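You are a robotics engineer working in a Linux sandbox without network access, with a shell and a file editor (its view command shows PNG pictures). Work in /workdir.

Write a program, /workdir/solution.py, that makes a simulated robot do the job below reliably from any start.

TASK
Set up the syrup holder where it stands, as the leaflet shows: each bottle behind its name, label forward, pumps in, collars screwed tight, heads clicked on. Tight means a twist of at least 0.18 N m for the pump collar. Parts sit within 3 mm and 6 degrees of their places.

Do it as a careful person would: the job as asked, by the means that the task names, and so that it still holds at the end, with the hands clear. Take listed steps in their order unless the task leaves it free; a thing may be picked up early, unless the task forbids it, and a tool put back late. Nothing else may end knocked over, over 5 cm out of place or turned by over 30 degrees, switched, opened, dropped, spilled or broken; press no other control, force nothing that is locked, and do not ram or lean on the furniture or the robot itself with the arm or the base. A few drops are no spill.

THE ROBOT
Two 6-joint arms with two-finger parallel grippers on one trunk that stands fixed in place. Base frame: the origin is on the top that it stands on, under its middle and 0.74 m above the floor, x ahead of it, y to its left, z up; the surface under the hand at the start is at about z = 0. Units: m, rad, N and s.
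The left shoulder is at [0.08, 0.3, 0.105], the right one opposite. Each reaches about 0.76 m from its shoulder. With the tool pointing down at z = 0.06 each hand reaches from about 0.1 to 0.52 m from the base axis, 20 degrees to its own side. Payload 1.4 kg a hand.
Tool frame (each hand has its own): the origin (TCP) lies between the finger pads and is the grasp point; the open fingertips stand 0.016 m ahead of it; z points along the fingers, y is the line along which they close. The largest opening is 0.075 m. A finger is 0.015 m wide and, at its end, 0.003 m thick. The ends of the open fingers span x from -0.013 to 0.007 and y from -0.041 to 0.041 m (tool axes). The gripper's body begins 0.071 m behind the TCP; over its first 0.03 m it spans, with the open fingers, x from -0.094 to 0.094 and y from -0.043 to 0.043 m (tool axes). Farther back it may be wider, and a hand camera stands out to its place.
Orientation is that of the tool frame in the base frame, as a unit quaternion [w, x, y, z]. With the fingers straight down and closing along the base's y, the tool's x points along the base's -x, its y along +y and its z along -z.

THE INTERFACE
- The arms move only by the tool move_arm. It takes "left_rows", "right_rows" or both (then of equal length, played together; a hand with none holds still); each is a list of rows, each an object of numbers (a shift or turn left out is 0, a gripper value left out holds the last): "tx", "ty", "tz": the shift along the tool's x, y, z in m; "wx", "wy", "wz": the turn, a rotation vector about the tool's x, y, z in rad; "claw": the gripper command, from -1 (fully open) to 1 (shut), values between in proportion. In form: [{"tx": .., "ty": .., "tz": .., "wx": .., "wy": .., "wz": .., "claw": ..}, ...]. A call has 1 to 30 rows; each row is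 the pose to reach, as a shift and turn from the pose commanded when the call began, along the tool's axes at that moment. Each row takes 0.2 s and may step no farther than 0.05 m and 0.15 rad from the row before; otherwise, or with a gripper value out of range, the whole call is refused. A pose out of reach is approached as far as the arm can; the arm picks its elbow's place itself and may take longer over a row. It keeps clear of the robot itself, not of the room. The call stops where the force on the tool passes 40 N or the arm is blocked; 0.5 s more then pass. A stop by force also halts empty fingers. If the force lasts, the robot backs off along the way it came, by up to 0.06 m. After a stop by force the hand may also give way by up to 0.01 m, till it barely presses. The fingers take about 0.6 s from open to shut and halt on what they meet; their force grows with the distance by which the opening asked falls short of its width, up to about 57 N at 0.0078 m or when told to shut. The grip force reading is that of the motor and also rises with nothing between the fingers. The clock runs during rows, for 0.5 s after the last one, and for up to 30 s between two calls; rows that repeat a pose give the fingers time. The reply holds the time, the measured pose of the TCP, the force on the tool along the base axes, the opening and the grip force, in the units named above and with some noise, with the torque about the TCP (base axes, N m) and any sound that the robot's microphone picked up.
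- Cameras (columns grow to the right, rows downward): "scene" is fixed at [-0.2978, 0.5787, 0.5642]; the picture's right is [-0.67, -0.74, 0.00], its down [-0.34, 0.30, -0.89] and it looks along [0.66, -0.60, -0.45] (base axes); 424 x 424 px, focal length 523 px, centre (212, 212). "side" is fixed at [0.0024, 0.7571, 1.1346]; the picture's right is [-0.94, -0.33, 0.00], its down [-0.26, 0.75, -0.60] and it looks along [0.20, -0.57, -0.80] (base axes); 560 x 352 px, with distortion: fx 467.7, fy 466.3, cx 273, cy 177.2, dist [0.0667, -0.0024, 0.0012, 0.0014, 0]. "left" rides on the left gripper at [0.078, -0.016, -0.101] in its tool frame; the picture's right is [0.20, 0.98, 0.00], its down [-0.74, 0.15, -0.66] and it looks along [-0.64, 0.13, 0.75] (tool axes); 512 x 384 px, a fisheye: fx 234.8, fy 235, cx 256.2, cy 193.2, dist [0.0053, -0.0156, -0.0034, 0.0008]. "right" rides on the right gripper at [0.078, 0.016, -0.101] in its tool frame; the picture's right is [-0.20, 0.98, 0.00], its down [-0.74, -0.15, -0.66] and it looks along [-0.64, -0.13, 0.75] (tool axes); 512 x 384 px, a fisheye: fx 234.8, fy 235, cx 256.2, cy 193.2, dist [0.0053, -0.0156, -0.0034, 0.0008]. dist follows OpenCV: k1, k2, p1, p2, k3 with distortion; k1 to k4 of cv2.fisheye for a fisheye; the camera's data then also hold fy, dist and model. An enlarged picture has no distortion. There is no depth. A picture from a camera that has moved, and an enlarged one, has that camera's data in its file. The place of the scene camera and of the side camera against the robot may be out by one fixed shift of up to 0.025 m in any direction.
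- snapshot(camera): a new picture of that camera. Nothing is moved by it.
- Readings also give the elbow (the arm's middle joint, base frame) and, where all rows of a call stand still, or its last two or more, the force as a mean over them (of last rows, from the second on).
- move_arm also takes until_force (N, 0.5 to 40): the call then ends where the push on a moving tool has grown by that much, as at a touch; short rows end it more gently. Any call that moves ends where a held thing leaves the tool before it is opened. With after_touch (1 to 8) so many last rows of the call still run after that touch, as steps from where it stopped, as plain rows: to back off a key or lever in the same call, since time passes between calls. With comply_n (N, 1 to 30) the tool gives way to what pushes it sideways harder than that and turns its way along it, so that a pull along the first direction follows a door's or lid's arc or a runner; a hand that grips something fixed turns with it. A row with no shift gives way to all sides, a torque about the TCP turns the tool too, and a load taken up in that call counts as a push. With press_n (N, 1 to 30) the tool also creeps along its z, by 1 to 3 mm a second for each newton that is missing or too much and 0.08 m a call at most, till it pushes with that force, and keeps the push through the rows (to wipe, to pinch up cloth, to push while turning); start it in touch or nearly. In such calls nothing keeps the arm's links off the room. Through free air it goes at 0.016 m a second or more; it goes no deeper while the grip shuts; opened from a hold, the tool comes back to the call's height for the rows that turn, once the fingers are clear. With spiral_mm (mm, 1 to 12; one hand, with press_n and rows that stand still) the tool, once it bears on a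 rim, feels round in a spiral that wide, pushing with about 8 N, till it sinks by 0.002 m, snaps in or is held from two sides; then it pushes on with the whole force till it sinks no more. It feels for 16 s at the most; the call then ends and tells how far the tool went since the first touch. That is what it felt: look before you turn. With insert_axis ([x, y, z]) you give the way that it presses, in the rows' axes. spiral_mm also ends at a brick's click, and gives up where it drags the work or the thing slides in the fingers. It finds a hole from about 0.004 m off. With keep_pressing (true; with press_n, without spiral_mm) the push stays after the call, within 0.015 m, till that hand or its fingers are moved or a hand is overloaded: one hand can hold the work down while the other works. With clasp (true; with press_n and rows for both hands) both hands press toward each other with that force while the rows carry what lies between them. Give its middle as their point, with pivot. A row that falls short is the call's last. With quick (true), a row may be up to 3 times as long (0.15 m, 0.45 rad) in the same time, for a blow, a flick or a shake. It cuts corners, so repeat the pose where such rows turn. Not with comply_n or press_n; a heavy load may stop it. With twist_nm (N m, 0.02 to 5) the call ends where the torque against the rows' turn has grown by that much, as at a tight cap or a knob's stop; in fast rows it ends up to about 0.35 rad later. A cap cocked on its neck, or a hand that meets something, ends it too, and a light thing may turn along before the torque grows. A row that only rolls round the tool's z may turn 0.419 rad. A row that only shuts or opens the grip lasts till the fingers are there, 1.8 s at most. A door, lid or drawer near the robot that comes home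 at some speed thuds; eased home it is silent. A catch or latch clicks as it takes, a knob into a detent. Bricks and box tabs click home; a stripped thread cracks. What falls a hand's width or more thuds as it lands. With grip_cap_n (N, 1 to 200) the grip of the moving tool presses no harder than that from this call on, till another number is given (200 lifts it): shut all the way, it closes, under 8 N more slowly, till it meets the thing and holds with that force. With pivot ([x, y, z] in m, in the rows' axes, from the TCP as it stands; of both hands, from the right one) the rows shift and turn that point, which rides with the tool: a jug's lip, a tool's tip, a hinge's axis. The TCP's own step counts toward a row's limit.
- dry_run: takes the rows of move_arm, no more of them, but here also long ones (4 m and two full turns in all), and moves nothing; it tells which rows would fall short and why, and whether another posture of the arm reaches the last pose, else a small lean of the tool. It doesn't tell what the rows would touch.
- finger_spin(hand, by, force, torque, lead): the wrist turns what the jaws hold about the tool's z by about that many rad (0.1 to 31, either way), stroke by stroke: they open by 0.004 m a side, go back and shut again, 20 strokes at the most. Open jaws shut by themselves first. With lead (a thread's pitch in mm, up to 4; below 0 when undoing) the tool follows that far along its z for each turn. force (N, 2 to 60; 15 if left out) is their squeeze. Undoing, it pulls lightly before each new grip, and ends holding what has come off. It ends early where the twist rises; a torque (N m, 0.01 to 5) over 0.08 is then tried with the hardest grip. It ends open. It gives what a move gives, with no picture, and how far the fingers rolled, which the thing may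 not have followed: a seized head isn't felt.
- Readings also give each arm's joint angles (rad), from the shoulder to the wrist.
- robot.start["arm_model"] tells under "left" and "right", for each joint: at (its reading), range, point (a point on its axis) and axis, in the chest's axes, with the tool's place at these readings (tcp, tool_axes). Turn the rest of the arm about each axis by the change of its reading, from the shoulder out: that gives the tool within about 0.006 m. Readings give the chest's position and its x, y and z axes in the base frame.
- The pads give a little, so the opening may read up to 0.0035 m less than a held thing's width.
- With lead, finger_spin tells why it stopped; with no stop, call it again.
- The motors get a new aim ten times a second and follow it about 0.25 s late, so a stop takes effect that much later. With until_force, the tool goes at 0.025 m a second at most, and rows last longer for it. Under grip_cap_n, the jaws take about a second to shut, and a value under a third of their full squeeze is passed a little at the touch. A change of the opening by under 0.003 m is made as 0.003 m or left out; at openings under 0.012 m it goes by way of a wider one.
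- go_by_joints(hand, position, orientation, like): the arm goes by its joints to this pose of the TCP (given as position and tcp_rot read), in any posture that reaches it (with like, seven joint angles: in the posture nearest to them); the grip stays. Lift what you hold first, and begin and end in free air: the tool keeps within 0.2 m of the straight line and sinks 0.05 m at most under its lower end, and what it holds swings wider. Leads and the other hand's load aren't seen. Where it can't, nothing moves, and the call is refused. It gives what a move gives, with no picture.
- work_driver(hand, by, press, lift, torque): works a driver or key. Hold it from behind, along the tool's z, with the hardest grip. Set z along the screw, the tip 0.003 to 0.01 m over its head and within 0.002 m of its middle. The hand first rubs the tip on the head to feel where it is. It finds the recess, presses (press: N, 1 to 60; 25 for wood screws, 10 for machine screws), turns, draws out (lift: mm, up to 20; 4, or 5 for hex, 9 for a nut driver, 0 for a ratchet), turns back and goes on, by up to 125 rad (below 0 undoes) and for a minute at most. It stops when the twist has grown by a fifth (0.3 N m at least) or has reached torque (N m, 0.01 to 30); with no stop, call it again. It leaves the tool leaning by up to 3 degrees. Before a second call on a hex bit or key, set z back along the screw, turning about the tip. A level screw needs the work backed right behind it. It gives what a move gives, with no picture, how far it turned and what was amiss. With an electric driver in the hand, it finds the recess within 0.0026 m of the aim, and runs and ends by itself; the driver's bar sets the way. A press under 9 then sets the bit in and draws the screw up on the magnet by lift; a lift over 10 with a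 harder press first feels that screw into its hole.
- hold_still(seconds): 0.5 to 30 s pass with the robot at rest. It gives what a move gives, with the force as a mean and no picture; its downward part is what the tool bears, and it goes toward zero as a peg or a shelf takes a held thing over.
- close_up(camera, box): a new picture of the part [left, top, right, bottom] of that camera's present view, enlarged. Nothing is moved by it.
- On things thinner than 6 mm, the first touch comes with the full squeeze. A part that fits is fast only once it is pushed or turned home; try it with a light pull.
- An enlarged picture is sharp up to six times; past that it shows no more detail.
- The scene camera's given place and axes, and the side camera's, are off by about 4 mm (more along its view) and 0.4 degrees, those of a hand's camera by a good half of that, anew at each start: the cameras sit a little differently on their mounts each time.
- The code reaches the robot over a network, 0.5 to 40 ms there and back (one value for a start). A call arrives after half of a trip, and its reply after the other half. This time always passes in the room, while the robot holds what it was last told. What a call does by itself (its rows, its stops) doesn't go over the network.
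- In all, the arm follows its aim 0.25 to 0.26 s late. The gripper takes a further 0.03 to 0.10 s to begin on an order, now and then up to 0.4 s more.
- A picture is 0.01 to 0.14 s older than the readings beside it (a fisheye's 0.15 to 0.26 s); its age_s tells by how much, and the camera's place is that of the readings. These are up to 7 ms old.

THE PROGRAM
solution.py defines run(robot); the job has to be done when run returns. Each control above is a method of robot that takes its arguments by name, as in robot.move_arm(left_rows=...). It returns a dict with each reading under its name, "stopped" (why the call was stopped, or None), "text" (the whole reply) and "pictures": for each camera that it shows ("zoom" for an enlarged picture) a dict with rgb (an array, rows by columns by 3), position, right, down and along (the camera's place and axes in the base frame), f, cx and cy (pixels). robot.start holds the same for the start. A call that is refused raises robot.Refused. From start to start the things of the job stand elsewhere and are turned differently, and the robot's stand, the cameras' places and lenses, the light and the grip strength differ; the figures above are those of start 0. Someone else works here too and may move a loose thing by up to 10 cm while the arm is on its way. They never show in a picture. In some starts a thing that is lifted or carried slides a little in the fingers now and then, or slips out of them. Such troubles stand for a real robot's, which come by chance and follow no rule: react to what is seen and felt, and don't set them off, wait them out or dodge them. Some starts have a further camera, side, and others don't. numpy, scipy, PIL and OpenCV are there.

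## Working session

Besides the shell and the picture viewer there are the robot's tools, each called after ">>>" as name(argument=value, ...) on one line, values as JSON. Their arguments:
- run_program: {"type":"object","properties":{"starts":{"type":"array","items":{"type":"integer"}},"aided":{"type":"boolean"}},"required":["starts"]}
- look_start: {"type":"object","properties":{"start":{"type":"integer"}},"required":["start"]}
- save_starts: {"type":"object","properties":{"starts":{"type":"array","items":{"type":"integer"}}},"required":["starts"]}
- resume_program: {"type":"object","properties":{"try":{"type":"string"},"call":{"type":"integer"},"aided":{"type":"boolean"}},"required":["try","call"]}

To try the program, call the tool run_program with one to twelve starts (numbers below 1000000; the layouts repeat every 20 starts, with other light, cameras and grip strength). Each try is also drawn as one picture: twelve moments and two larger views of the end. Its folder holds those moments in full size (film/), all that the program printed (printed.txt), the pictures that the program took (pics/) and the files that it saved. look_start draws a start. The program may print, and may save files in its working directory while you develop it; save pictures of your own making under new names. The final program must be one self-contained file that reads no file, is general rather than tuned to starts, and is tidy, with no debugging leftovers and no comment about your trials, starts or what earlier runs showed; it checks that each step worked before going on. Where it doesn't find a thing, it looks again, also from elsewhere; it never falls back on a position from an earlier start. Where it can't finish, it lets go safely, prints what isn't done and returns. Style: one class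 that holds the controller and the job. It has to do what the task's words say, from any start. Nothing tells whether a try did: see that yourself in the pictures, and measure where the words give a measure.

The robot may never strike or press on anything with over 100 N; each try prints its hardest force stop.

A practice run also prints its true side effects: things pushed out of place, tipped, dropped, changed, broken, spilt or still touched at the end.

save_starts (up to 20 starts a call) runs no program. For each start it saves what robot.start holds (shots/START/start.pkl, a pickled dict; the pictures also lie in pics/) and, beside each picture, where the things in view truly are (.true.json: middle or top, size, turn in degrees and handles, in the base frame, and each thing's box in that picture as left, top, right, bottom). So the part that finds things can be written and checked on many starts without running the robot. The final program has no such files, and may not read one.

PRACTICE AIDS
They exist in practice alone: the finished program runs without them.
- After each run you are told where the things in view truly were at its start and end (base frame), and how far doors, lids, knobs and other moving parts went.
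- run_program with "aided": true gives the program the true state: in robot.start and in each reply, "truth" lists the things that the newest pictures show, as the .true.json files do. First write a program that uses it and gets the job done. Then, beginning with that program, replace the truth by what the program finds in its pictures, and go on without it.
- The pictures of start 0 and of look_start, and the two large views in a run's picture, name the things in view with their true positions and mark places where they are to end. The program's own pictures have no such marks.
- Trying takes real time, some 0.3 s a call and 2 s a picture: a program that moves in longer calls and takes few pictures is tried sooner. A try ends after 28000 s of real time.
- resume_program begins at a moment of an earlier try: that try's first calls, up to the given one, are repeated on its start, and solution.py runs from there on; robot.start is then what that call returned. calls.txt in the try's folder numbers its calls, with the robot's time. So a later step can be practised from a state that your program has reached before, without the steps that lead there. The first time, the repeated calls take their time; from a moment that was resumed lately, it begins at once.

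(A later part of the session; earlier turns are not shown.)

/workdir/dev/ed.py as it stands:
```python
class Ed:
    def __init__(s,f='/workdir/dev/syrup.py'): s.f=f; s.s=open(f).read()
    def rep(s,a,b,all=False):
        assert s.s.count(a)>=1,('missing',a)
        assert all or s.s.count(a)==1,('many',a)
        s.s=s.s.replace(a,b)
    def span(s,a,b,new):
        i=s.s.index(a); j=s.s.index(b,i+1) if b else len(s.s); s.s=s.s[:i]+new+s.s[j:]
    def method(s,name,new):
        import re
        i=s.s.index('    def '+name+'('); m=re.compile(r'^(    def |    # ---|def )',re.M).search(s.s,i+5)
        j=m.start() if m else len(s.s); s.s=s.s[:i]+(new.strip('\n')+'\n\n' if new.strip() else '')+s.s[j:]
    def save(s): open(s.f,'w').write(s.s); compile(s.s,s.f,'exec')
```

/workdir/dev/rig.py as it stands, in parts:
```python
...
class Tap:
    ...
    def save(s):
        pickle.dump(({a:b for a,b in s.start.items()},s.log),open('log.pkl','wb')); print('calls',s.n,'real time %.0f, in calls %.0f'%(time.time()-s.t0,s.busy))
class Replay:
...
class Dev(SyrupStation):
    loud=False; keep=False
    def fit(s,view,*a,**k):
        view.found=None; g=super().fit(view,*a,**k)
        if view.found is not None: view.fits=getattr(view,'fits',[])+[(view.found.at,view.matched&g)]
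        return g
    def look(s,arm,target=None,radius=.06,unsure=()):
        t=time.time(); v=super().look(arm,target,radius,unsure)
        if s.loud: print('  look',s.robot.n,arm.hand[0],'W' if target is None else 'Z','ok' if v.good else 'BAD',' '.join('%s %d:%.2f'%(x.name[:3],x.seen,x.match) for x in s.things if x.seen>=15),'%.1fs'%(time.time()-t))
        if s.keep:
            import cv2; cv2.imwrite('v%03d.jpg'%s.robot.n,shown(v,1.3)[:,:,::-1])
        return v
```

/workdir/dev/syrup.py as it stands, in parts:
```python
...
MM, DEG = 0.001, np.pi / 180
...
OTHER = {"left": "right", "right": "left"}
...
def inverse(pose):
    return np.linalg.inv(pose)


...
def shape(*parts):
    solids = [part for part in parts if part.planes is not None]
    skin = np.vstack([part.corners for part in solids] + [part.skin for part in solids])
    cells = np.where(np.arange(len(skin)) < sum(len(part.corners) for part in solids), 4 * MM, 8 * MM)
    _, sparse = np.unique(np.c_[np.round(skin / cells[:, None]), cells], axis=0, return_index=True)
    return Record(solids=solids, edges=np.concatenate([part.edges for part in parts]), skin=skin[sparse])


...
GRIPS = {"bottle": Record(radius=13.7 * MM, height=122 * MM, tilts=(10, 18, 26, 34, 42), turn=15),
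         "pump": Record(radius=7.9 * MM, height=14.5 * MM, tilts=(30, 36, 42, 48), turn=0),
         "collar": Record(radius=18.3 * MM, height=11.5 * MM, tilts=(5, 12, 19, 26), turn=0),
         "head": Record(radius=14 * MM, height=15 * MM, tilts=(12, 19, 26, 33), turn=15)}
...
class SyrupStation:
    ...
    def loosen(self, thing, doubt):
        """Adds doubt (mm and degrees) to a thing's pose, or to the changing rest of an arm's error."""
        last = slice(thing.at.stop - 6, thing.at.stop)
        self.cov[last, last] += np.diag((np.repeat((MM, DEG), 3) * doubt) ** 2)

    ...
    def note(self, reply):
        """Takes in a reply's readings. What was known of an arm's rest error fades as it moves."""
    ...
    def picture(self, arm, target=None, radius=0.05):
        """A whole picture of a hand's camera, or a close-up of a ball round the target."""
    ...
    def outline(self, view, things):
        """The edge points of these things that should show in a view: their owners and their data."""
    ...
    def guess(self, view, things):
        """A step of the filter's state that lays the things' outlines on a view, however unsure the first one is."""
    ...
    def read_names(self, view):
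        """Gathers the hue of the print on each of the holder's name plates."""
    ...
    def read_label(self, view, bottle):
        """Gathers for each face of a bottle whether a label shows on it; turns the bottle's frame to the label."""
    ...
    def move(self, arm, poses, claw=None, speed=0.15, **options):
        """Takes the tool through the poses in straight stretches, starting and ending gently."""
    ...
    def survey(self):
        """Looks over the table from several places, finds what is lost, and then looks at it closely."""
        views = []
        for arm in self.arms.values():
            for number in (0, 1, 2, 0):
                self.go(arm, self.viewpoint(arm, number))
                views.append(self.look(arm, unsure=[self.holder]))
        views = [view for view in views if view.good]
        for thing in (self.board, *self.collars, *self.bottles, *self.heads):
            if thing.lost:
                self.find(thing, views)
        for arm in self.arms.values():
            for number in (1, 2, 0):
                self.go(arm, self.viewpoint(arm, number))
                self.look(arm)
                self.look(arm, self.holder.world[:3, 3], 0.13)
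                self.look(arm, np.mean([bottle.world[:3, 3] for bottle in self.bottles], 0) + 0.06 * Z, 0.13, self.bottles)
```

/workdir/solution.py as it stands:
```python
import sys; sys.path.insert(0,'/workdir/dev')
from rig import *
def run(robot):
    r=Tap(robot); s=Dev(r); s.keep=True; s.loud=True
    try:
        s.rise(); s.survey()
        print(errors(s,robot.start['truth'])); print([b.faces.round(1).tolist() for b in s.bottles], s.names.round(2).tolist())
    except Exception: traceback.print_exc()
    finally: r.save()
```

>>> run_program(starts=[24], aided=true)

```text
start 24: the program ran to its end; ended at 71 s after 42 calls; force stops 0; side effects: none; picture: runs/009_start24/film.png
truly, at the start (base frame, m): vanilla syrup bottle middle [0.42, 0.102, 0.073], turned -90.0 degrees; syrup pump middle [0.425, -0.062, 0.094], turned -90.0 degrees; caramel syrup bottle middle [0.407, 0.001, 0.073], turned -123.0 degrees; syrup pump middle [0.425, -0.127, 0.094], turned -90.0 degrees; mint syrup bottle middle [0.431, 0.18, 0.073], turned 64.0 degrees; syrup pump middle [0.425, -0.192, 0.094], turned -90.0 degrees; pump collar middle [0.223, 0.185, 0.017], turned 90.0 degrees; pump head middle [0.22, -0.186, 0.019], turned 0.0 degrees; pump collar middle [0.291, 0.185, 0.017], turned 90.0 degrees; pump head middle [0.282, -0.186, 0.019], turned 0.0 degrees; pump collar middle [0.353, 0.185, 0.017], turned 90.0 degrees; pump head middle [0.34, -0.185, 0.019], turned -92.0 degrees; syrup leaflet middle [0.586, -0.487, 0.133], turned -94.0 degrees; small drying board middle [0.335, 0.0, 0.067], turned -90.0 degrees; syrup holder middle [0.265, 0.0, 0.025], turned -90.0 degrees; yellow bar cloth middle [0.321, 0.699, 0.023], its own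 corners [[0.331, 0.802, 0.012], [0.331, 0.694, 0.005], [0.335, 0.575, 0.038], [0.234, 0.734, 0.005]], 33% lying open
truly, at the end (base frame, m): vanilla syrup bottle middle [0.42, 0.102, 0.073], turned -90.0 degrees; syrup pump middle [0.425, -0.062, 0.094], turned -90.0 degrees; caramel syrup bottle middle [0.407, 0.001, 0.073], turned -123.0 degrees; syrup pump middle [0.425, -0.127, 0.094], turned -90.0 degrees; mint syrup bottle middle [0.431, 0.18, 0.073], turned 64.0 degrees; syrup pump middle [0.425, -0.192, 0.094], turned -90.0 degrees; pump collar middle [0.223, 0.185, 0.017], turned 90.0 degrees; pump head middle [0.22, -0.186, 0.019], turned 0.0 degrees; pump collar middle [0.291, 0.185, 0.017], turned 90.0 degrees; pump head middle [0.282, -0.186, 0.019], turned 0.0 degrees; pump collar middle [0.353, 0.185, 0.017], turned 90.0 degrees; pump head middle [0.34, -0.185, 0.019], turned -92.0 degrees; syrup holder middle [0.265, 0.0, 0.025], turned -90.0 degrees; small drying board middle [0.335, 0.0, 0.067], turned -90.0 degrees
 col 76:0.96 hea 55:0.93 2.7s
  look 24 l W ok boa 61:1.00 hol 158:0.99 pum 80:0.95 pum 118:0.82 pum 146:0.51 van 208:0.78 car 130:0.52 min 160:0.46 col 84:0.99 col 84:1.00 col 16:1.00 hea 68:0.97 hea 63:0.97 hea 66:0.94 1.5s
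  look 25 l Z ok boa 36:0.97 hol 190:0.98 pum 77:0.84 pum 117:0.87 pum 136:0.77 van 208:0.76 car 130:0.40 hea 68:0.96 hea 22:0.95 hea 66:0.89 1.8s
  look 26 l Z ok boa 15:1.00 hol 22:1.00 pum 45:0.87 van 208:0.75 car 132:0.55 min 160:0.47 col 46:0.96 col 84:0.99 3.2s
  look 28 l W ok boa 80:0.99 hol 186:0.87 pum 88:0.82 pum 140:0.60 van 208:0.80 car 144:0.44 min 146:0.60 col 84:1.00 col 84:1.00 col 84:1.00 hea 70:0.96 hea 61:0.97 hea 47:0.96 1.5s
  look 29 l Z ok boa 52:1.00 hol 186:1.00 pum 21:0.81 car 51:0.57 col 49:0.98 hea 70:0.99 hea 61:0.82 hea 47:0.89 1.9s
  look 30 l Z ok boa 18:1.00 hol 22:1.00 pum 88:0.95 pum 28:0.82 van 208:0.88 car 144:0.45 min 146:0.36 col 84:1.00 3.3s
  look 32 r W ok boa 65:0.97 hol 82:0.85 pum 146:0.62 pum 145:0.77 pum 126:0.75 van 79:0.71 car 38:0.79 min 18:0.94 col 63:1.00 col 84:0.95 col 73:0.99 hea 65:0.89 hea 15:1.00 hea 55:0.96 1.7s
  look 33 r Z ok boa 52:1.00 hol 82:0.82 van 27:0.78 car 24:0.79 col 63:0.92 col 84:0.93 col 73:0.95 hea 62:0.97 hea 63:0.95 2.3s
  look 34 r Z ok hol 19:0.74 pum 146:0.60 pum 25:0.64 van 79:0.87 car 38:0.71 col 54:1.00 col 84:0.96 3.1s
  look 36 r W ok boa 59:0.98 hol 146:0.99 pum 155:0.76 pum 154:0.68 pum 148:0.71 van 208:0.73 car 172:0.44 min 141:0.57 col 84:1.00 col 84:0.95 col 84:0.98 hea 62:0.95 hea 68:0.99 1.9s
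  look 37 r Z ok boa 27:0.89 hol 190:0.95 pum 136:0.74 pum 130:0.66 van 208:0.85 car 172:0.37 min 142:0.53 col 84:1.00 col 84:1.00 col 24:0.96 2.6s
  look 38 r Z ok hol 23:1.00 van 208:0.93 car 172:0.36 min 142:0.51 col 66:0.89 col 84:0.89 3.9s
  look 40 r W ok boa 81:0.99 hol 190:0.85 pum 149:0.72 pum 152:0.74 pum 59:0.63 van 77:0.64 car 97:0.58 col 70:1.00 col 84:0.99 col 84:1.00 hea 64:0.97 hea 59:0.98 hea 64:0.95 1.6s
  look 41 r Z ok boa 46:0.98 hol 190:0.92 van 18:0.50 car 34:0.97 col 69:0.97 col 84:0.96 col 84:1.00 hea 34:0.97 2.2s
  look 42 r Z ok hol 21:0.86 pum 81:0.73 van 77:0.90 car 97:0.60 col 15:1.00 col 84:0.99 2.8s
boa(-0 1 0°) pum(0 -0) pum(0 -0) pum(-0 -0) van(0 0 0°) car(3 -2 -5°) min(-1 -1 -6°) col(0 1) col(0 1) col(0 1) hea(1 0 -0°) hea(0 0 -0°) hea(0 0 -1°)
[[2.1, -0.6, 0.0, -0.4], [0.2, -0.6, 0.0, -0.4], [0.0, 0.0, -0.4, -0.6]] [[1.11, 0.68, 0.51], [0.92, 0.77, 0.16], [0.65, -0.05, 0.84]]
calls 42 real time 107, in calls 67
```

```bash
cd /workdir; python3 - <<'E'
import cv2,numpy as np,glob
a=[cv2.imread(f'runs/009_start24/v0{n}.jpg') for n in (26,30,38)]
b=[cv2.resize(cv2.imread(glob.glob(f'runs/009_start24/pics/0{n}_zoom.png')[0]),a[0].shape[1::-1]) for n in (26,30,38)]
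b=[np.clip(255*(x/255*1.3)**.75,0,255).astype(np.uint8) for x in b]
cv2.imwrite('pics/m.png',np.vstack([np.hstack(a)[100:600],np.hstack(b)[100:600]]))
E
```

```text
Traceback (most recent call last):
  File "<stdin>", line 3, in <module>
IndexError: list index out of range
```

View /workdir/pics/m.png

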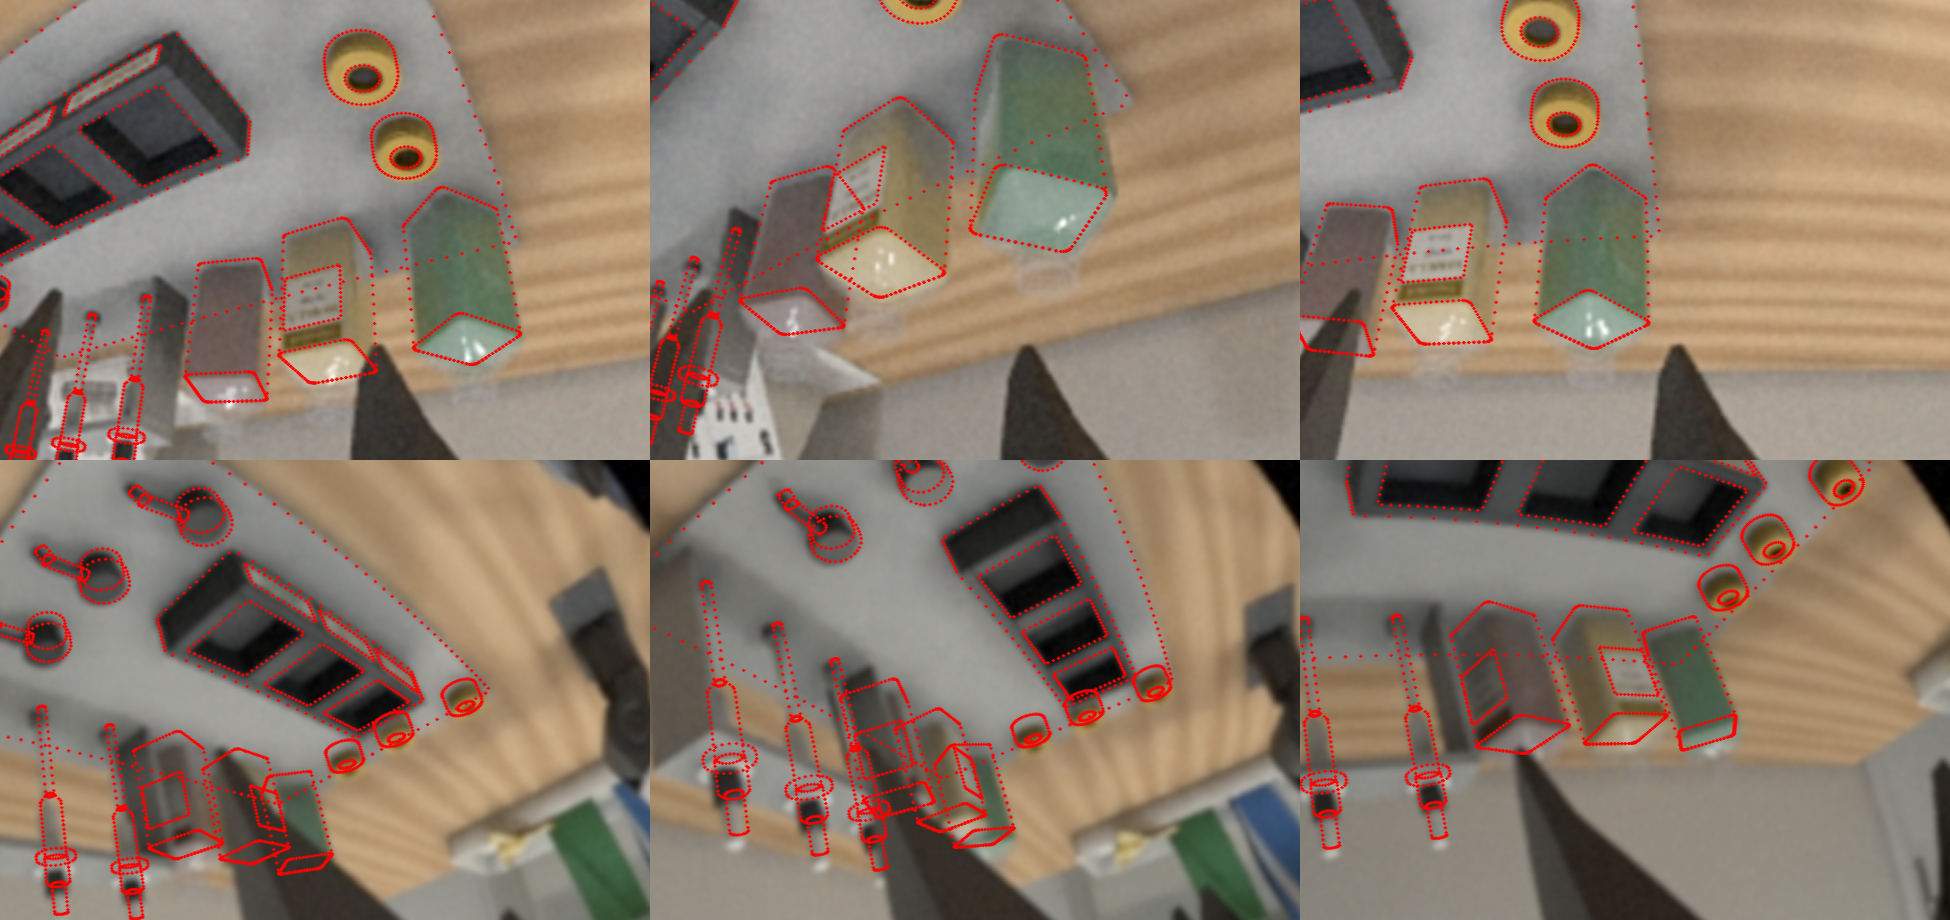

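```bash
cd /workdir; ls runs/009_start24/pics/*.png | xargs -n1 basename | tr '\n' ' '; cat >> dev/rig.py <<'E'
def picfile(run,n):
    """picture taken by call n (1-based) of a logged run"""
    r=Replay(run); return r.files[sum(len(l[2]['pictures']) for l in r.log[:n-1])]
E
cd dev; python3 - <<'E'
from rig import *
run='../runs/009_start24'
a=[cv2.imread(f'{run}/v0{n}.jpg') for n in (26,30,38)]
b=[cv2.resize(cv2.imread(picfile(run,n)),a[0].shape[1::-1]) for n in (26,30,38)]
b=[np.clip(255*(x/255*1.3)**.75,0,255).astype(np.uint8) for x in b]
cv2.imwrite('../pics/m.png',np.vstack([np.hstack(a)[120:560],np.hstack(b)[120:560]]))
E
```

```text
000_left.png 000_right.png 000_scene.png 000_side.png 005_left.png 007_left.png 010_left.png 012_left.png 014_right.png 017_right.png 019_right.png 022_right.png 025_left.png 026_zoom.png 027_zoom.png 030_left.png 031_zoom.png 032_zoom.png 035_left.png 036_zoom.png 037_zoom.png 040_right.png 041_zoom.png 042_zoom.png 045_right.png 046_zoom.png 047_zoom.png 050_right.png 051_zoom.png 052_zoom.png 
```

View /workdir/pics/m.png

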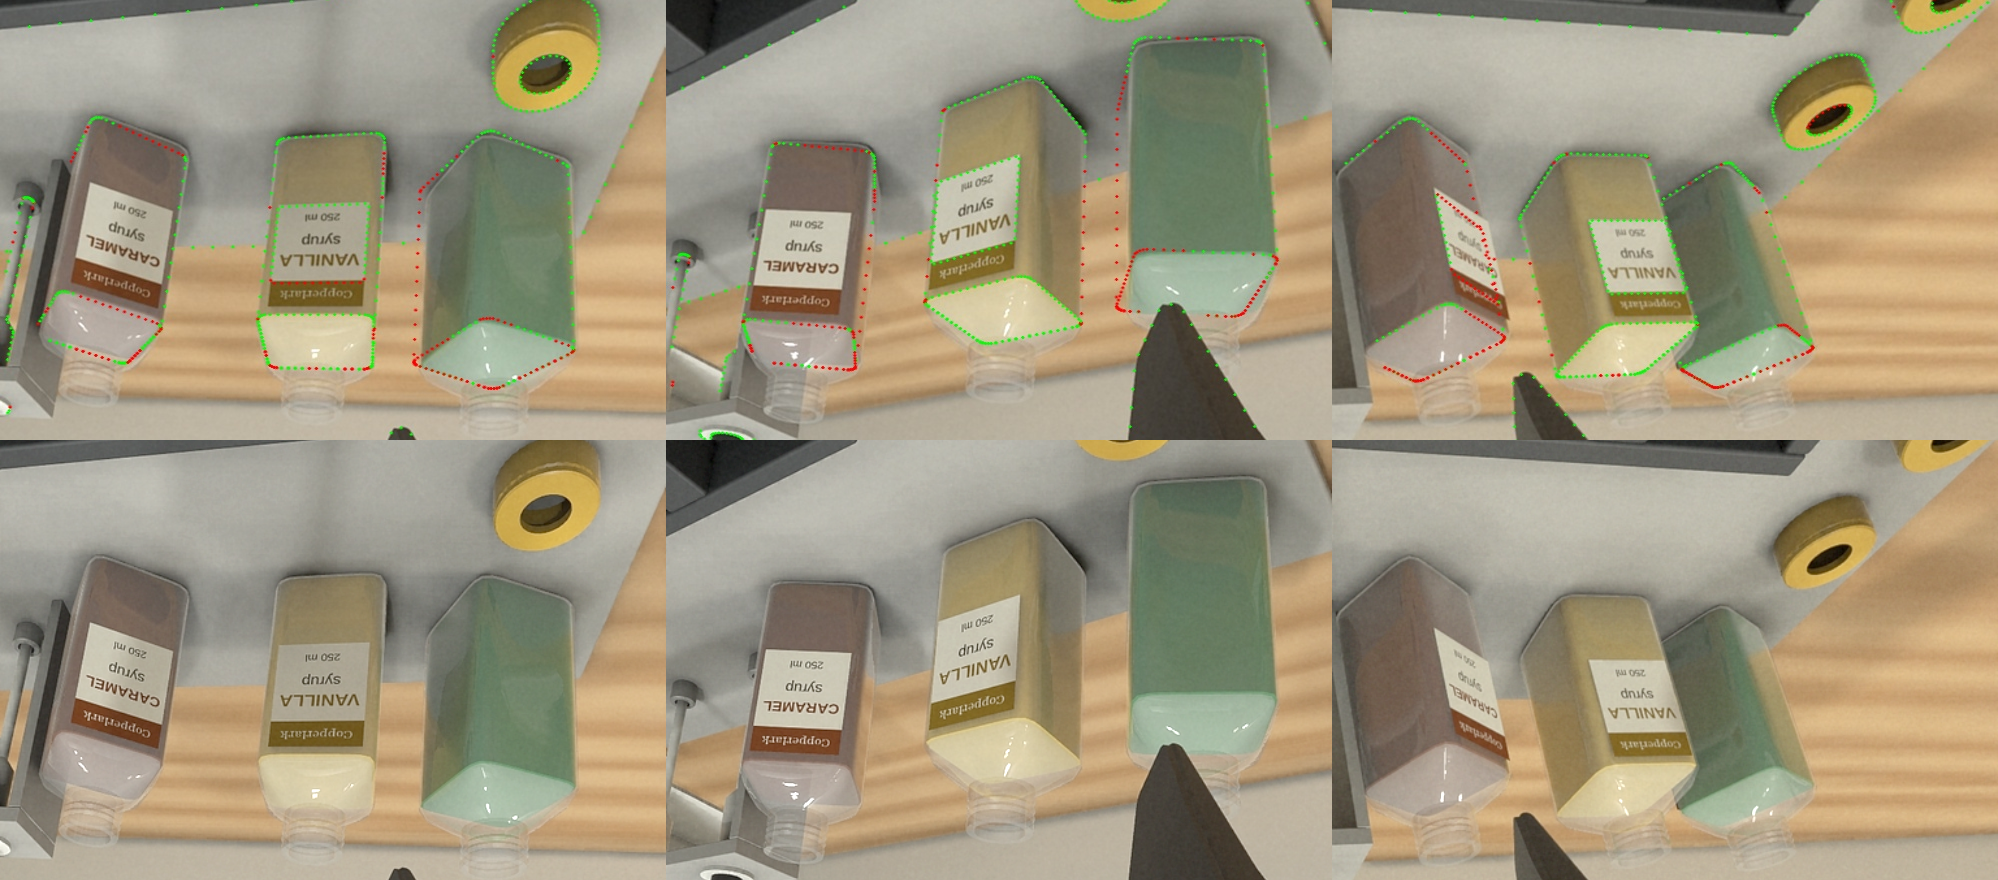

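```bash
cd /workdir; head -12 runs/009_start24/calls.txt
```

```text
1 3.3 s move_arm
2 6.4 s move_arm
3 7.4 s move_arm
4 7.4 s snapshot
5 10.8 s move_arm
6 10.8 s snapshot
7 13.9 s move_arm
8 13.9 s snapshot
9 16.5 s move_arm
10 16.5 s snapshot
11 17.9 s move_arm
12 17.9 s snapshot
```

```bash
cd /workdir/dev; python3 - <<'E'
from ed import Ed
e=Ed()
e.method('look','''
    def look(self, arm, target=None, radius=0.06):
        """Takes a picture and corrects the filter by all that shows in it."""
        view, other = self.picture(arm, target, radius), self.arms[OTHER[arm.hand]]
        self.fit(view, list(arm.fingers.values()), least=0.4)
        for thing in self.things:
            thing.seen = thing.match = 0
            if thing.parent is self.board and thing.kind != "rack":
                self.loosen(thing, (0.1, 0.1, 0.03, 0.01, 0.01, 0.1))
        known = [thing for thing in self.things if len(thing.shape.edges) and not thing.lost
                 and (thing.kind != "finger" or thing.parent is other and other.held)]
        sure = [thing for thing in known if thing is self.board or self.doubt(thing) < 2.5 * MM]
        view.good = bool(sure) and self.fit(view, sure, least=0.45)
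        standing = [thing for thing in sure if self.standing(thing)]
        if standing and not view.good and target is None:
            self.loosen(arm, (3, 3, 3, 1, 1, 1))
            view.good = self.fit(view, sure, self.guess(view, standing), widest=8, least=0.35)
        for thing in known:
            if thing not in sure:
                view.good |= self.rematch(view, thing)
            elif target is not None and thing.kind in GRIPS and thing.seen > 40 and thing.match < 0.65:
                self.rematch(view, thing, self.play_of(thing))
        view.beside_holder = inverse(self.holder.world) @ view.pose
        if view.good and target is not None:
            self.read_names(view)
            for bottle in self.bottles:
                self.read_label(view, bottle)
        return view

    def doubt(self, thing):
        return np.sqrt(np.diag(self.cov)[thing.at][:3].max())

    def play_of(self, thing):
        """How far a thing may be from where it is thought to be, without having been moved on purpose."""
        turn = GRIPS[thing.kind].turn
        if thing.parent is self.board:
            return 4, 4, 0, 0, 0, turn
        return (1, 1, 1, 1, 1, turn / 8) if self.standing(thing) else (2, 0.5, 2, 2, 4, 2)

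    def rematch(self, view, thing, doubt=(0,) * 6):
        """Searches for a thing near its place, and keeps what is found if that matches better."""
        before = self.cov.copy(), thing.seen, thing.match
        self.loosen(thing, doubt)
        if len(self.outline(view, [thing])[0]) > 25 and self.fit(
                view, [thing], self.guess(view, [thing]), widest=8, least=max(thing.match + 0.08, 0.45)):
            return True
        self.cov, thing.seen, thing.match = before
        return False
''')
e.rep("self.look(arm, unsure=[self.holder])","self.look(arm)")
e.rep("0.13, self.bottles)","0.13)")
e.save()
e=Ed('rig.py')
e.rep("def look(s,arm,target=None,radius=.06,unsure=()):","def look(s,arm,target=None,radius=.06):")
e.rep("super().look(arm,target,radius,unsure)","super().look(arm,target,radius)")
e.rep('''    def fit(s,view,*a,**k):''','''    def move(s,arm,*a,**k):
        r=s.robot
        if isinstance(r,Replay):
            while True:
                kw=r.log[r.n][1]; rep=r.move_arm()
                if 'play' in kw: arm.play=kw['play']
                s.note(rep)
                if 'play' in kw: return not rep['stopped']
        ok=super().move(arm,*a,**k); r.log[-1][1]['play']=arm.play
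        return ok
    def fit(s,view,*a,**k):''')
e.save()
E
sed -i 's/s.keep=True; s.loud=True/s.keep=False/' ../solution.py
```

```text
(no output)
```

>>> run_program(starts=[20,21,29,34,26,35], aided=true)

```text
start 20: the program ran to its end; ended at 117 s after 42 calls; force stops 0; side effects: none; picture: runs/010_start20/film.png
truly, at the start (base frame, m): vanilla syrup bottle middle [0.417, 0.21, 0.073], turned 83.0 degrees; syrup pump middle [0.425, 0.038, 0.094], turned -90.0 degrees; caramel syrup bottle middle [0.405, 0.098, 0.073], turned 169.0 degrees; syrup pump middle [0.425, -0.027, 0.094], turned -90.0 degrees; mint syrup bottle middle [0.42, 0.29, 0.073], turned -90.0 degrees; syrup pump middle [0.425, -0.092, 0.094], turned -90.0 degrees; pump collar middle [0.223, 0.285, 0.017], turned 90.0 degrees; pump head middle [0.211, -0.079, 0.019], turned -134.0 degrees; pump collar middle [0.291, 0.285, 0.017], turned 90.0 degrees; pump head middle [0.282, -0.086, 0.019], turned 0.0 degrees; pump collar middle [0.353, 0.285, 0.017], turned 90.0 degrees; pump head middle [0.344, -0.086, 0.019], turned 0.0 degrees; syrup leaflet middle [0.586, -0.38, 0.133], turned -94.0 degrees; small drying board middle [0.335, 0.1, 0.067], turned -90.0 degrees; syrup holder middle [0.265, 0.1, 0.025], turned -90.0 degrees; teal t-shirt middle [0.306, -0.637, 0.037], its own corners (two of the hem, then the upper outer ends) [[0.29, -0.655, 0.005], [0.299, -0.604, 0.006], [0.27, -0.549, 0.005], [0.356, -0.682, 0.005]], the middle of its top edge [0.303, -0.609, 0.068], 18% lying open
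truly, at the end (base frame, m): vanilla syrup bottle middle [0.417, 0.21, 0.073], turned 83.0 degrees; syrup pump middle [0.425, 0.038, 0.094], turned -90.0 degrees; caramel syrup bottle middle [0.405, 0.098, 0.073], turned 169.0 degrees; syrup pump middle [0.425, -0.027, 0.094], turned -90.0 degrees; mint syrup bottle middle [0.42, 0.29, 0.073], turned -90.0 degrees; syrup pump middle [0.425, -0.092, 0.094], turned -90.0 degrees; pump collar middle [0.223, 0.285, 0.017], turned 90.0 degrees; pump head middle [0.211, -0.079, 0.019], turned -134.0 degrees; pump collar middle [0.291, 0.285, 0.017], turned 90.0 degrees; pump head middle [0.282, -0.086, 0.019], turned 0.0 degrees; pump collar middle [0.353, 0.285, 0.017], turned 90.0 degrees; pump head middle [0.344, -0.086, 0.019], turned 0.0 degrees; syrup holder middle [0.265, 0.1, 0.025], turned -90.0 degrees; small drying board middle [0.335, 0.1, 0.067], turned -90.0 degrees; syrup leaflet middle [0.586, -0.38, 0.133], turned -94.0 degrees
boa(-0 -0 -0°) pum(-0 -0) pum(1 -0) pum(1 -1) van(0 1 -0°) car(2 1 3°) min(1 0 1°) col(0 0) col(0 0) col(0 1) hea(0 -1 -1°) hea(0 -0 -0°) hea(-0 -1 0°)
[[0.0, -0.1, -1.1, -1.0], [1.1, -1.6, -0.8, 0.0], [1.9, -0.8, 0.0, 0.0]] [[0.83, 0.57, 0.3], [0.65, 0.64, -0.0], [0.39, -0.06, 0.55]]
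calls 42 real time 343, in calls 89

start 21: the program ran to its end; ended at 114 s after 42 calls; force stops 0; side effects: none; picture: runs/010_start21/film.png
truly, at the start (base frame, m): vanilla syrup bottle middle [0.431, 0.15, 0.073], turned -90.0 degrees; syrup pump middle [0.425, -0.012, 0.094], turned -90.0 degrees; caramel syrup bottle middle [0.439, 0.067, 0.073], turned -18.0 degrees; syrup pump middle [0.425, -0.077, 0.094], turned -90.0 degrees; mint syrup bottle middle [0.436, 0.24, 0.073], turned 130.0 degrees; syrup pump middle [0.425, -0.142, 0.094], turned -90.0 degrees; pump collar middle [0.214, 0.246, 0.017], turned 165.0 degrees; pump head middle [0.219, -0.116, 0.019], turned 9.0 degrees; pump collar middle [0.291, 0.235, 0.017], turned 90.0 degrees; pump head middle [0.282, -0.136, 0.019], turned 0.0 degrees; pump collar middle [0.353, 0.235, 0.017], turned 90.0 degrees; pump head middle [0.344, -0.136, 0.019], turned 0.0 degrees; syrup leaflet middle [0.599, -0.322, 0.133], turned -90.0 degrees; small drying board middle [0.335, 0.05, 0.067], turned -90.0 degrees; syrup holder middle [0.265, 0.05, 0.025], turned -90.0 degrees; teal t-shirt middle [0.306, -0.687, 0.037], its own corners (two of the hem, then the upper outer ends) [[0.29, -0.705, 0.005], [0.299, -0.654, 0.006], [0.27, -0.599, 0.005], [0.356, -0.732, 0.005]], the middle of its top edge [0.303, -0.659, 0.068], 18% lying open
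truly, at the end (base frame, m): vanilla syrup bottle middle [0.431, 0.15, 0.073], turned -90.0 degrees; syrup pump middle [0.425, -0.012, 0.094], turned -90.0 degrees; caramel syrup bottle middle [0.439, 0.067, 0.073], turned -18.0 degrees; syrup pump middle [0.425, -0.077, 0.094], turned -90.0 degrees; mint syrup bottle middle [0.436, 0.24, 0.073], turned 130.0 degrees; syrup pump middle [0.425, -0.142, 0.094], turned -90.0 degrees; pump collar middle [0.214, 0.246, 0.017], turned 165.0 degrees; pump head middle [0.219, -0.116, 0.019], turned 9.0 degrees; pump collar middle [0.291, 0.235, 0.017], turned 90.0 degrees; pump head middle [0.282, -0.136, 0.019], turned 0.0 degrees; pump collar middle [0.353, 0.235, 0.017], turned 90.0 degrees; pump head middle [0.344, -0.136, 0.019], turned 0.0 degrees; syrup holder middle [0.265, 0.05, 0.025], turned -90.0 degrees; small drying board middle [0.335, 0.05, 0.067], turned -90.0 degrees; syrup leaflet middle [0.599, -0.322, 0.133], turned -90.0 degrees
boa(-1 1 0°) pum(0 -0) pum(1 -1) pum(0 -1) van(1 1 0°) car(-0 -1 -0°) min(2 2 1°) col(1 1) col(0 1) col(-0 1) hea(0 -0 -1°) hea(1 -1 -0°) hea(0 -0 -1°)
[[2.3, -0.4, 0.0, -0.4], [0.4, 0.0, 0.0, -1.2], [0.0, -0.5, -0.9, 0.0]] [[0.81, 0.57, 0.28], [0.6, 0.59, -0.0], [0.38, -0.06, 0.52]]
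calls 42 real time 341, in calls 94

start 29: the program ran to its end; ended at 144 s after 42 calls; force stops 0; side effects: none; picture: runs/010_start29/film.png
truly, at the start (base frame, m): vanilla syrup bottle middle [0.37, 0.152, 0.073], turned -90.0 degrees; syrup pump middle [0.375, -0.012, 0.094], turned -90.0 degrees; caramel syrup bottle middle [0.37, 0.064, 0.073], turned -90.0 degrees; syrup pump middle [0.375, -0.077, 0.094], turned -90.0 degrees; mint syrup bottle middle [0.381, 0.245, 0.073], turned 115.0 degrees; syrup pump middle [0.375, -0.142, 0.094], turned -90.0 degrees; pump collar middle [0.173, 0.235, 0.017], turned 90.0 degrees; pump head middle [0.162, -0.109, 0.019], turned 175.0 degrees; pump collar middle [0.241, 0.235, 0.017], turned 90.0 degrees; pump head middle [0.232, -0.136, 0.019], turned 0.0 degrees; pump collar middle [0.303, 0.235, 0.017], turned 90.0 degrees; pump head middle [0.315, -0.118, 0.019], turned 178.0 degrees; syrup leaflet middle [0.519, -0.426, 0.133], turned -91.0 degrees; syrup holder middle [0.215, 0.05, 0.025], turned -90.0 degrees; small drying board middle [0.285, 0.05, 0.067], turned -90.0 degrees; teal t-shirt middle [0.256, -0.687, 0.037], its own corners (two of the hem, then the upper outer ends) [[0.24, -0.705, 0.005], [0.249, -0.654, 0.006], [0.22, -0.599, 0.005], [0.306, -0.732, 0.005]], the middle of its top edge [0.253, -0.659, 0.068], 18% lying open
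truly, at the end (base frame, m): vanilla syrup bottle middle [0.37, 0.152, 0.073], turned -90.0 degrees; syrup pump middle [0.375, -0.012, 0.094], turned -90.0 degrees; caramel syrup bottle middle [0.37, 0.064, 0.073], turned -90.0 degrees; syrup pump middle [0.375, -0.077, 0.094], turned -90.0 degrees; mint syrup bottle middle [0.381, 0.245, 0.073], turned 115.0 degrees; syrup pump middle [0.375, -0.142, 0.094], turned -90.0 degrees; pump collar middle [0.173, 0.235, 0.017], turned 90.0 degrees; pump head middle [0.162, -0.109, 0.019], turned 175.0 degrees; pump collar middle [0.241, 0.235, 0.017], turned 90.0 degrees; pump head middle [0.232, -0.136, 0.019], turned 0.0 degrees; pump collar middle [0.303, 0.235, 0.017], turned 90.0 degrees; pump head middle [0.315, -0.118, 0.019], turned 178.0 degrees; syrup holder middle [0.215, 0.05, 0.025], turned -90.0 degrees; small drying board middle [0.285, 0.05, 0.067], turned -90.0 degrees; syrup leaflet middle [0.519, -0.426, 0.133], turned -91.0 degrees
boa(-0 -0 0°) pum(-1 -3) pum(1 -0) pum(2 -1) van(1 2 0°) car(-1 18 -103°) min(7 16 -38°) col(0 2) col(-0 1) col(10 66) hea(0 -2 1°) hea(1 -1 -0°) hea(0 -1 -0°)
[[1.1, -0.4, 0.0, 0.0], [0.0, -0.3, -0.2, 0.0], [0.0, 0.0, -0.2, -0.2]] [[0.37, 0.29, 0.09], [0.31, 0.31, 0.0], [0.21, 0.02, 0.23]]
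calls 42 real time 378, in calls 106

start 34: the program ran to its end; ended at 117 s after 42 calls; force stops 0; side effects: none; picture: runs/010_start34/film.png
truly, at the start (base frame, m): vanilla syrup bottle middle [0.42, 0.102, 0.073], turned -90.0 degrees; syrup pump middle [0.425, -0.062, 0.094], turned -90.0 degrees; caramel syrup bottle middle [0.402, -0.004, 0.073], turned 168.0 degrees; syrup pump middle [0.425, -0.127, 0.094], turned -90.0 degrees; mint syrup bottle middle [0.42, 0.19, 0.073], turned -90.0 degrees; syrup pump middle [0.425, -0.192, 0.094], turned -90.0 degrees; pump collar middle [0.205, 0.171, 0.017], turned -24.0 degrees; pump head middle [0.217, -0.171, 0.019], turned 87.0 degrees; pump collar middle [0.291, 0.185, 0.017], turned 90.0 degrees; pump head middle [0.282, -0.186, 0.019], turned 0.0 degrees; pump collar middle [0.353, 0.185, 0.017], turned 90.0 degrees; pump head middle [0.344, -0.186, 0.019], turned 0.0 degrees; syrup leaflet middle [0.561, -0.495, 0.133], turned -94.0 degrees; small drying board middle [0.335, 0.0, 0.067], turned -90.0 degrees; syrup holder middle [0.265, 0.0, 0.025], turned -90.0 degrees; yellow bar cloth middle [0.321, 0.699, 0.023], its own corners [[0.331, 0.802, 0.012], [0.331, 0.694, 0.005], [0.335, 0.575, 0.038], [0.234, 0.734, 0.005]], 33% lying open
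truly, at the end (base frame, m): vanilla syrup bottle middle [0.42, 0.102, 0.073], turned -90.0 degrees; syrup pump middle [0.425, -0.062, 0.094], turned -90.0 degrees; caramel syrup bottle middle [0.402, -0.004, 0.073], turned 168.0 degrees; syrup pump middle [0.425, -0.127, 0.094], turned -90.0 degrees; mint syrup bottle middle [0.42, 0.19, 0.073], turned -90.0 degrees; syrup pump middle [0.425, -0.192, 0.094], turned -90.0 degrees; pump collar middle [0.205, 0.171, 0.017], turned -24.0 degrees; pump head middle [0.217, -0.171, 0.019], turned 87.0 degrees; pump collar middle [0.291, 0.185, 0.017], turned 90.0 degrees; pump head middle [0.282, -0.186, 0.019], turned 0.0 degrees; pump collar middle [0.353, 0.185, 0.017], turned 90.0 degrees; pump head middle [0.344, -0.186, 0.019], turned 0.0 degrees; syrup holder middle [0.265, 0.0, 0.025], turned -90.0 degrees; small drying board middle [0.335, 0.0, 0.067], turned -90.0 degrees
boa(-0 0 0°) pum(0 -0) pum(1 -0) pum(1 -1) van(0 0 0°) car(2 -0 -1°) min(1 -1 -0°) col(0 1) col(0 0) col(-0 0) hea(0 -0 -1°) hea(0 0 -1°) hea(-0 -0 -1°)
[[2.3, -0.6, 0.0, -0.4], [1.1, -1.7, -1.2, 0.0], [1.5, -0.4, 0.0, -0.2]] [[0.71, 0.49, 0.25], [0.51, 0.53, -0.04], [0.33, -0.11, 0.54]]
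calls 42 real time 346, in calls 99

start 26: the program ran to its end; ended at 117 s after 42 calls; force stops 0; side effects: none; picture: runs/010_start26/film.png
truly, at the start (base frame, m): vanilla syrup bottle middle [0.42, 0.102, 0.073], turned -90.0 degrees; syrup pump middle [0.425, -0.062, 0.094], turned -90.0 degrees; caramel syrup bottle middle [0.401, 0.015, 0.073], turned 139.0 degrees; syrup pump middle [0.425, -0.127, 0.094], turned -90.0 degrees; mint syrup bottle middle [0.42, 0.19, 0.073], turned -90.0 degrees; syrup pump middle [0.425, -0.192, 0.094], turned -90.0 degrees; pump collar middle [0.223, 0.185, 0.017], turned 90.0 degrees; pump head middle [0.22, -0.186, 0.019], turned 0.0 degrees; pump collar middle [0.291, 0.185, 0.017], turned 90.0 degrees; pump head middle [0.282, -0.186, 0.019], turned 0.0 degrees; pump collar middle [0.353, 0.185, 0.017], turned 90.0 degrees; pump head middle [0.351, -0.168, 0.019], turned -25.0 degrees; syrup leaflet middle [0.581, -0.456, 0.133], turned -90.0 degrees; small drying board middle [0.335, 0.0, 0.067], turned -90.0 degrees; syrup holder middle [0.265, 0.0, 0.025], turned -90.0 degrees; yellow bar cloth middle [0.321, 0.699, 0.023], its own corners [[0.331, 0.802, 0.012], [0.331, 0.694, 0.005], [0.335, 0.575, 0.038], [0.234, 0.734, 0.005]], 33% lying open
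truly, at the end (base frame, m): vanilla syrup bottle middle [0.42, 0.102, 0.073], turned -90.0 degrees; syrup pump middle [0.425, -0.062, 0.094], turned -90.0 degrees; caramel syrup bottle middle [0.401, 0.015, 0.073], turned 139.0 degrees; syrup pump middle [0.425, -0.127, 0.094], turned -90.0 degrees; mint syrup bottle middle [0.42, 0.19, 0.073], turned -90.0 degrees; syrup pump middle [0.425, -0.192, 0.094], turned -90.0 degrees; pump collar middle [0.223, 0.185, 0.017], turned 90.0 degrees; pump head middle [0.22, -0.186, 0.019], turned 0.0 degrees; pump collar middle [0.291, 0.185, 0.017], turned 90.0 degrees; pump head middle [0.282, -0.186, 0.019], turned 0.0 degrees; pump collar middle [0.353, 0.185, 0.017], turned 90.0 degrees; pump head middle [0.351, -0.168, 0.019], turned -25.0 degrees; syrup holder middle [0.265, 0.0, 0.025], turned -90.0 degrees; small drying board middle [0.335, 0.0, 0.067], turned -90.0 degrees; syrup leaflet middle [0.581, -0.456, 0.133], turned -90.0 degrees
boa(-0 1 0°) pum(1 -0) pum(1 -1) pum(1 -1) van(0 0 0°) car(1 1 -0°) min(1 -0 -1°) col(0 1) col(0 1) col(-0 1) hea(1 -1 -1°) hea(0 0 -0°) hea(0 -0 -0°)
[[2.0, -0.6, 0.0, -0.4], [0.2, -1.5, -1.1, 0.0], [1.1, -0.4, 0.0, -0.2]] [[1.08, 0.8, 0.33], [0.92, 0.87, 0.05], [0.72, 0.21, 0.61]]
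calls 42 real time 333, in calls 96

start 35: the program ran to its end; ended at 120 s after 42 calls; force stops 0; side effects: none; picture: runs/010_start35/film.png
truly, at the start (base frame, m): vanilla syrup bottle middle [0.42, 0.102, 0.073], turned -90.0 degrees; syrup pump middle [0.425, -0.062, 0.094], turned -90.0 degrees; caramel syrup bottle middle [0.42, 0.014, 0.073], turned -90.0 degrees; syrup pump middle [0.425, -0.127, 0.094], turned -90.0 degrees; mint syrup bottle middle [0.434, 0.192, 0.073], turned 83.0 degrees; syrup pump middle [0.425, -0.192, 0.094], turned -90.0 degrees; pump collar middle [0.223, 0.185, 0.017], turned 90.0 degrees; pump head middle [0.22, -0.186, 0.019], turned 0.0 degrees; pump collar middle [0.291, 0.185, 0.017], turned 90.0 degrees; pump head middle [0.282, -0.186, 0.019], turned 0.0 degrees; pump collar middle [0.353, 0.185, 0.017], turned 90.0 degrees; pump head middle [0.344, -0.186, 0.019], turned 0.0 degrees; syrup leaflet middle [0.551, -0.466, 0.133], turned -88.0 degrees; small drying board middle [0.335, 0.0, 0.067], turned -90.0 degrees; syrup holder middle [0.265, 0.0, 0.025], turned -90.0 degrees; yellow bar cloth middle [0.321, 0.699, 0.023], its own corners [[0.331, 0.802, 0.012], [0.331, 0.694, 0.005], [0.335, 0.575, 0.038], [0.234, 0.734, 0.005]], 33% lying open
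truly, at the end (base frame, m): vanilla syrup bottle middle [0.42, 0.102, 0.073], turned -90.0 degrees; syrup pump middle [0.425, -0.062, 0.094], turned -90.0 degrees; caramel syrup bottle middle [0.42, 0.014, 0.073], turned -90.0 degrees; syrup pump middle [0.425, -0.127, 0.094], turned -90.0 degrees; mint syrup bottle middle [0.434, 0.192, 0.073], turned 83.0 degrees; syrup pump middle [0.425, -0.192, 0.094], turned -90.0 degrees; pump collar middle [0.223, 0.185, 0.017], turned 90.0 degrees; pump head middle [0.22, -0.186, 0.019], turned 0.0 degrees; pump collar middle [0.291, 0.185, 0.017], turned 90.0 degrees; pump head middle [0.282, -0.186, 0.019], turned 0.0 degrees; pump collar middle [0.353, 0.185, 0.017], turned 90.0 degrees; pump head middle [0.344, -0.186, 0.019], turned 0.0 degrees; syrup holder middle [0.265, 0.0, 0.025], turned -90.0 degrees; small drying board middle [0.335, 0.0, 0.067], turned -90.0 degrees; syrup leaflet middle [0.551, -0.466, 0.133], turned -88.0 degrees
boa(-0 1 -0°) pum(-0 -0) pum(-0 -0) pum(0 -0) van(-0 -0 -0°) car(-0 -1 0°) min(2 -1 -1°) col(0 0) col(0 0) col(0 1) hea(0 0 -1°) hea(0 0 -0°) hea(0 0 -1°)
[[2.1, -0.6, 0.0, -0.4], [3.4, -0.5, 0.0, -0.6], [0.0, -0.2, -0.8, -0.4]] [[0.8, 0.49, 0.36], [0.62, 0.52, 0.11], [0.45, -0.1, 0.66]]
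calls 42 real time 335, in calls 90
```

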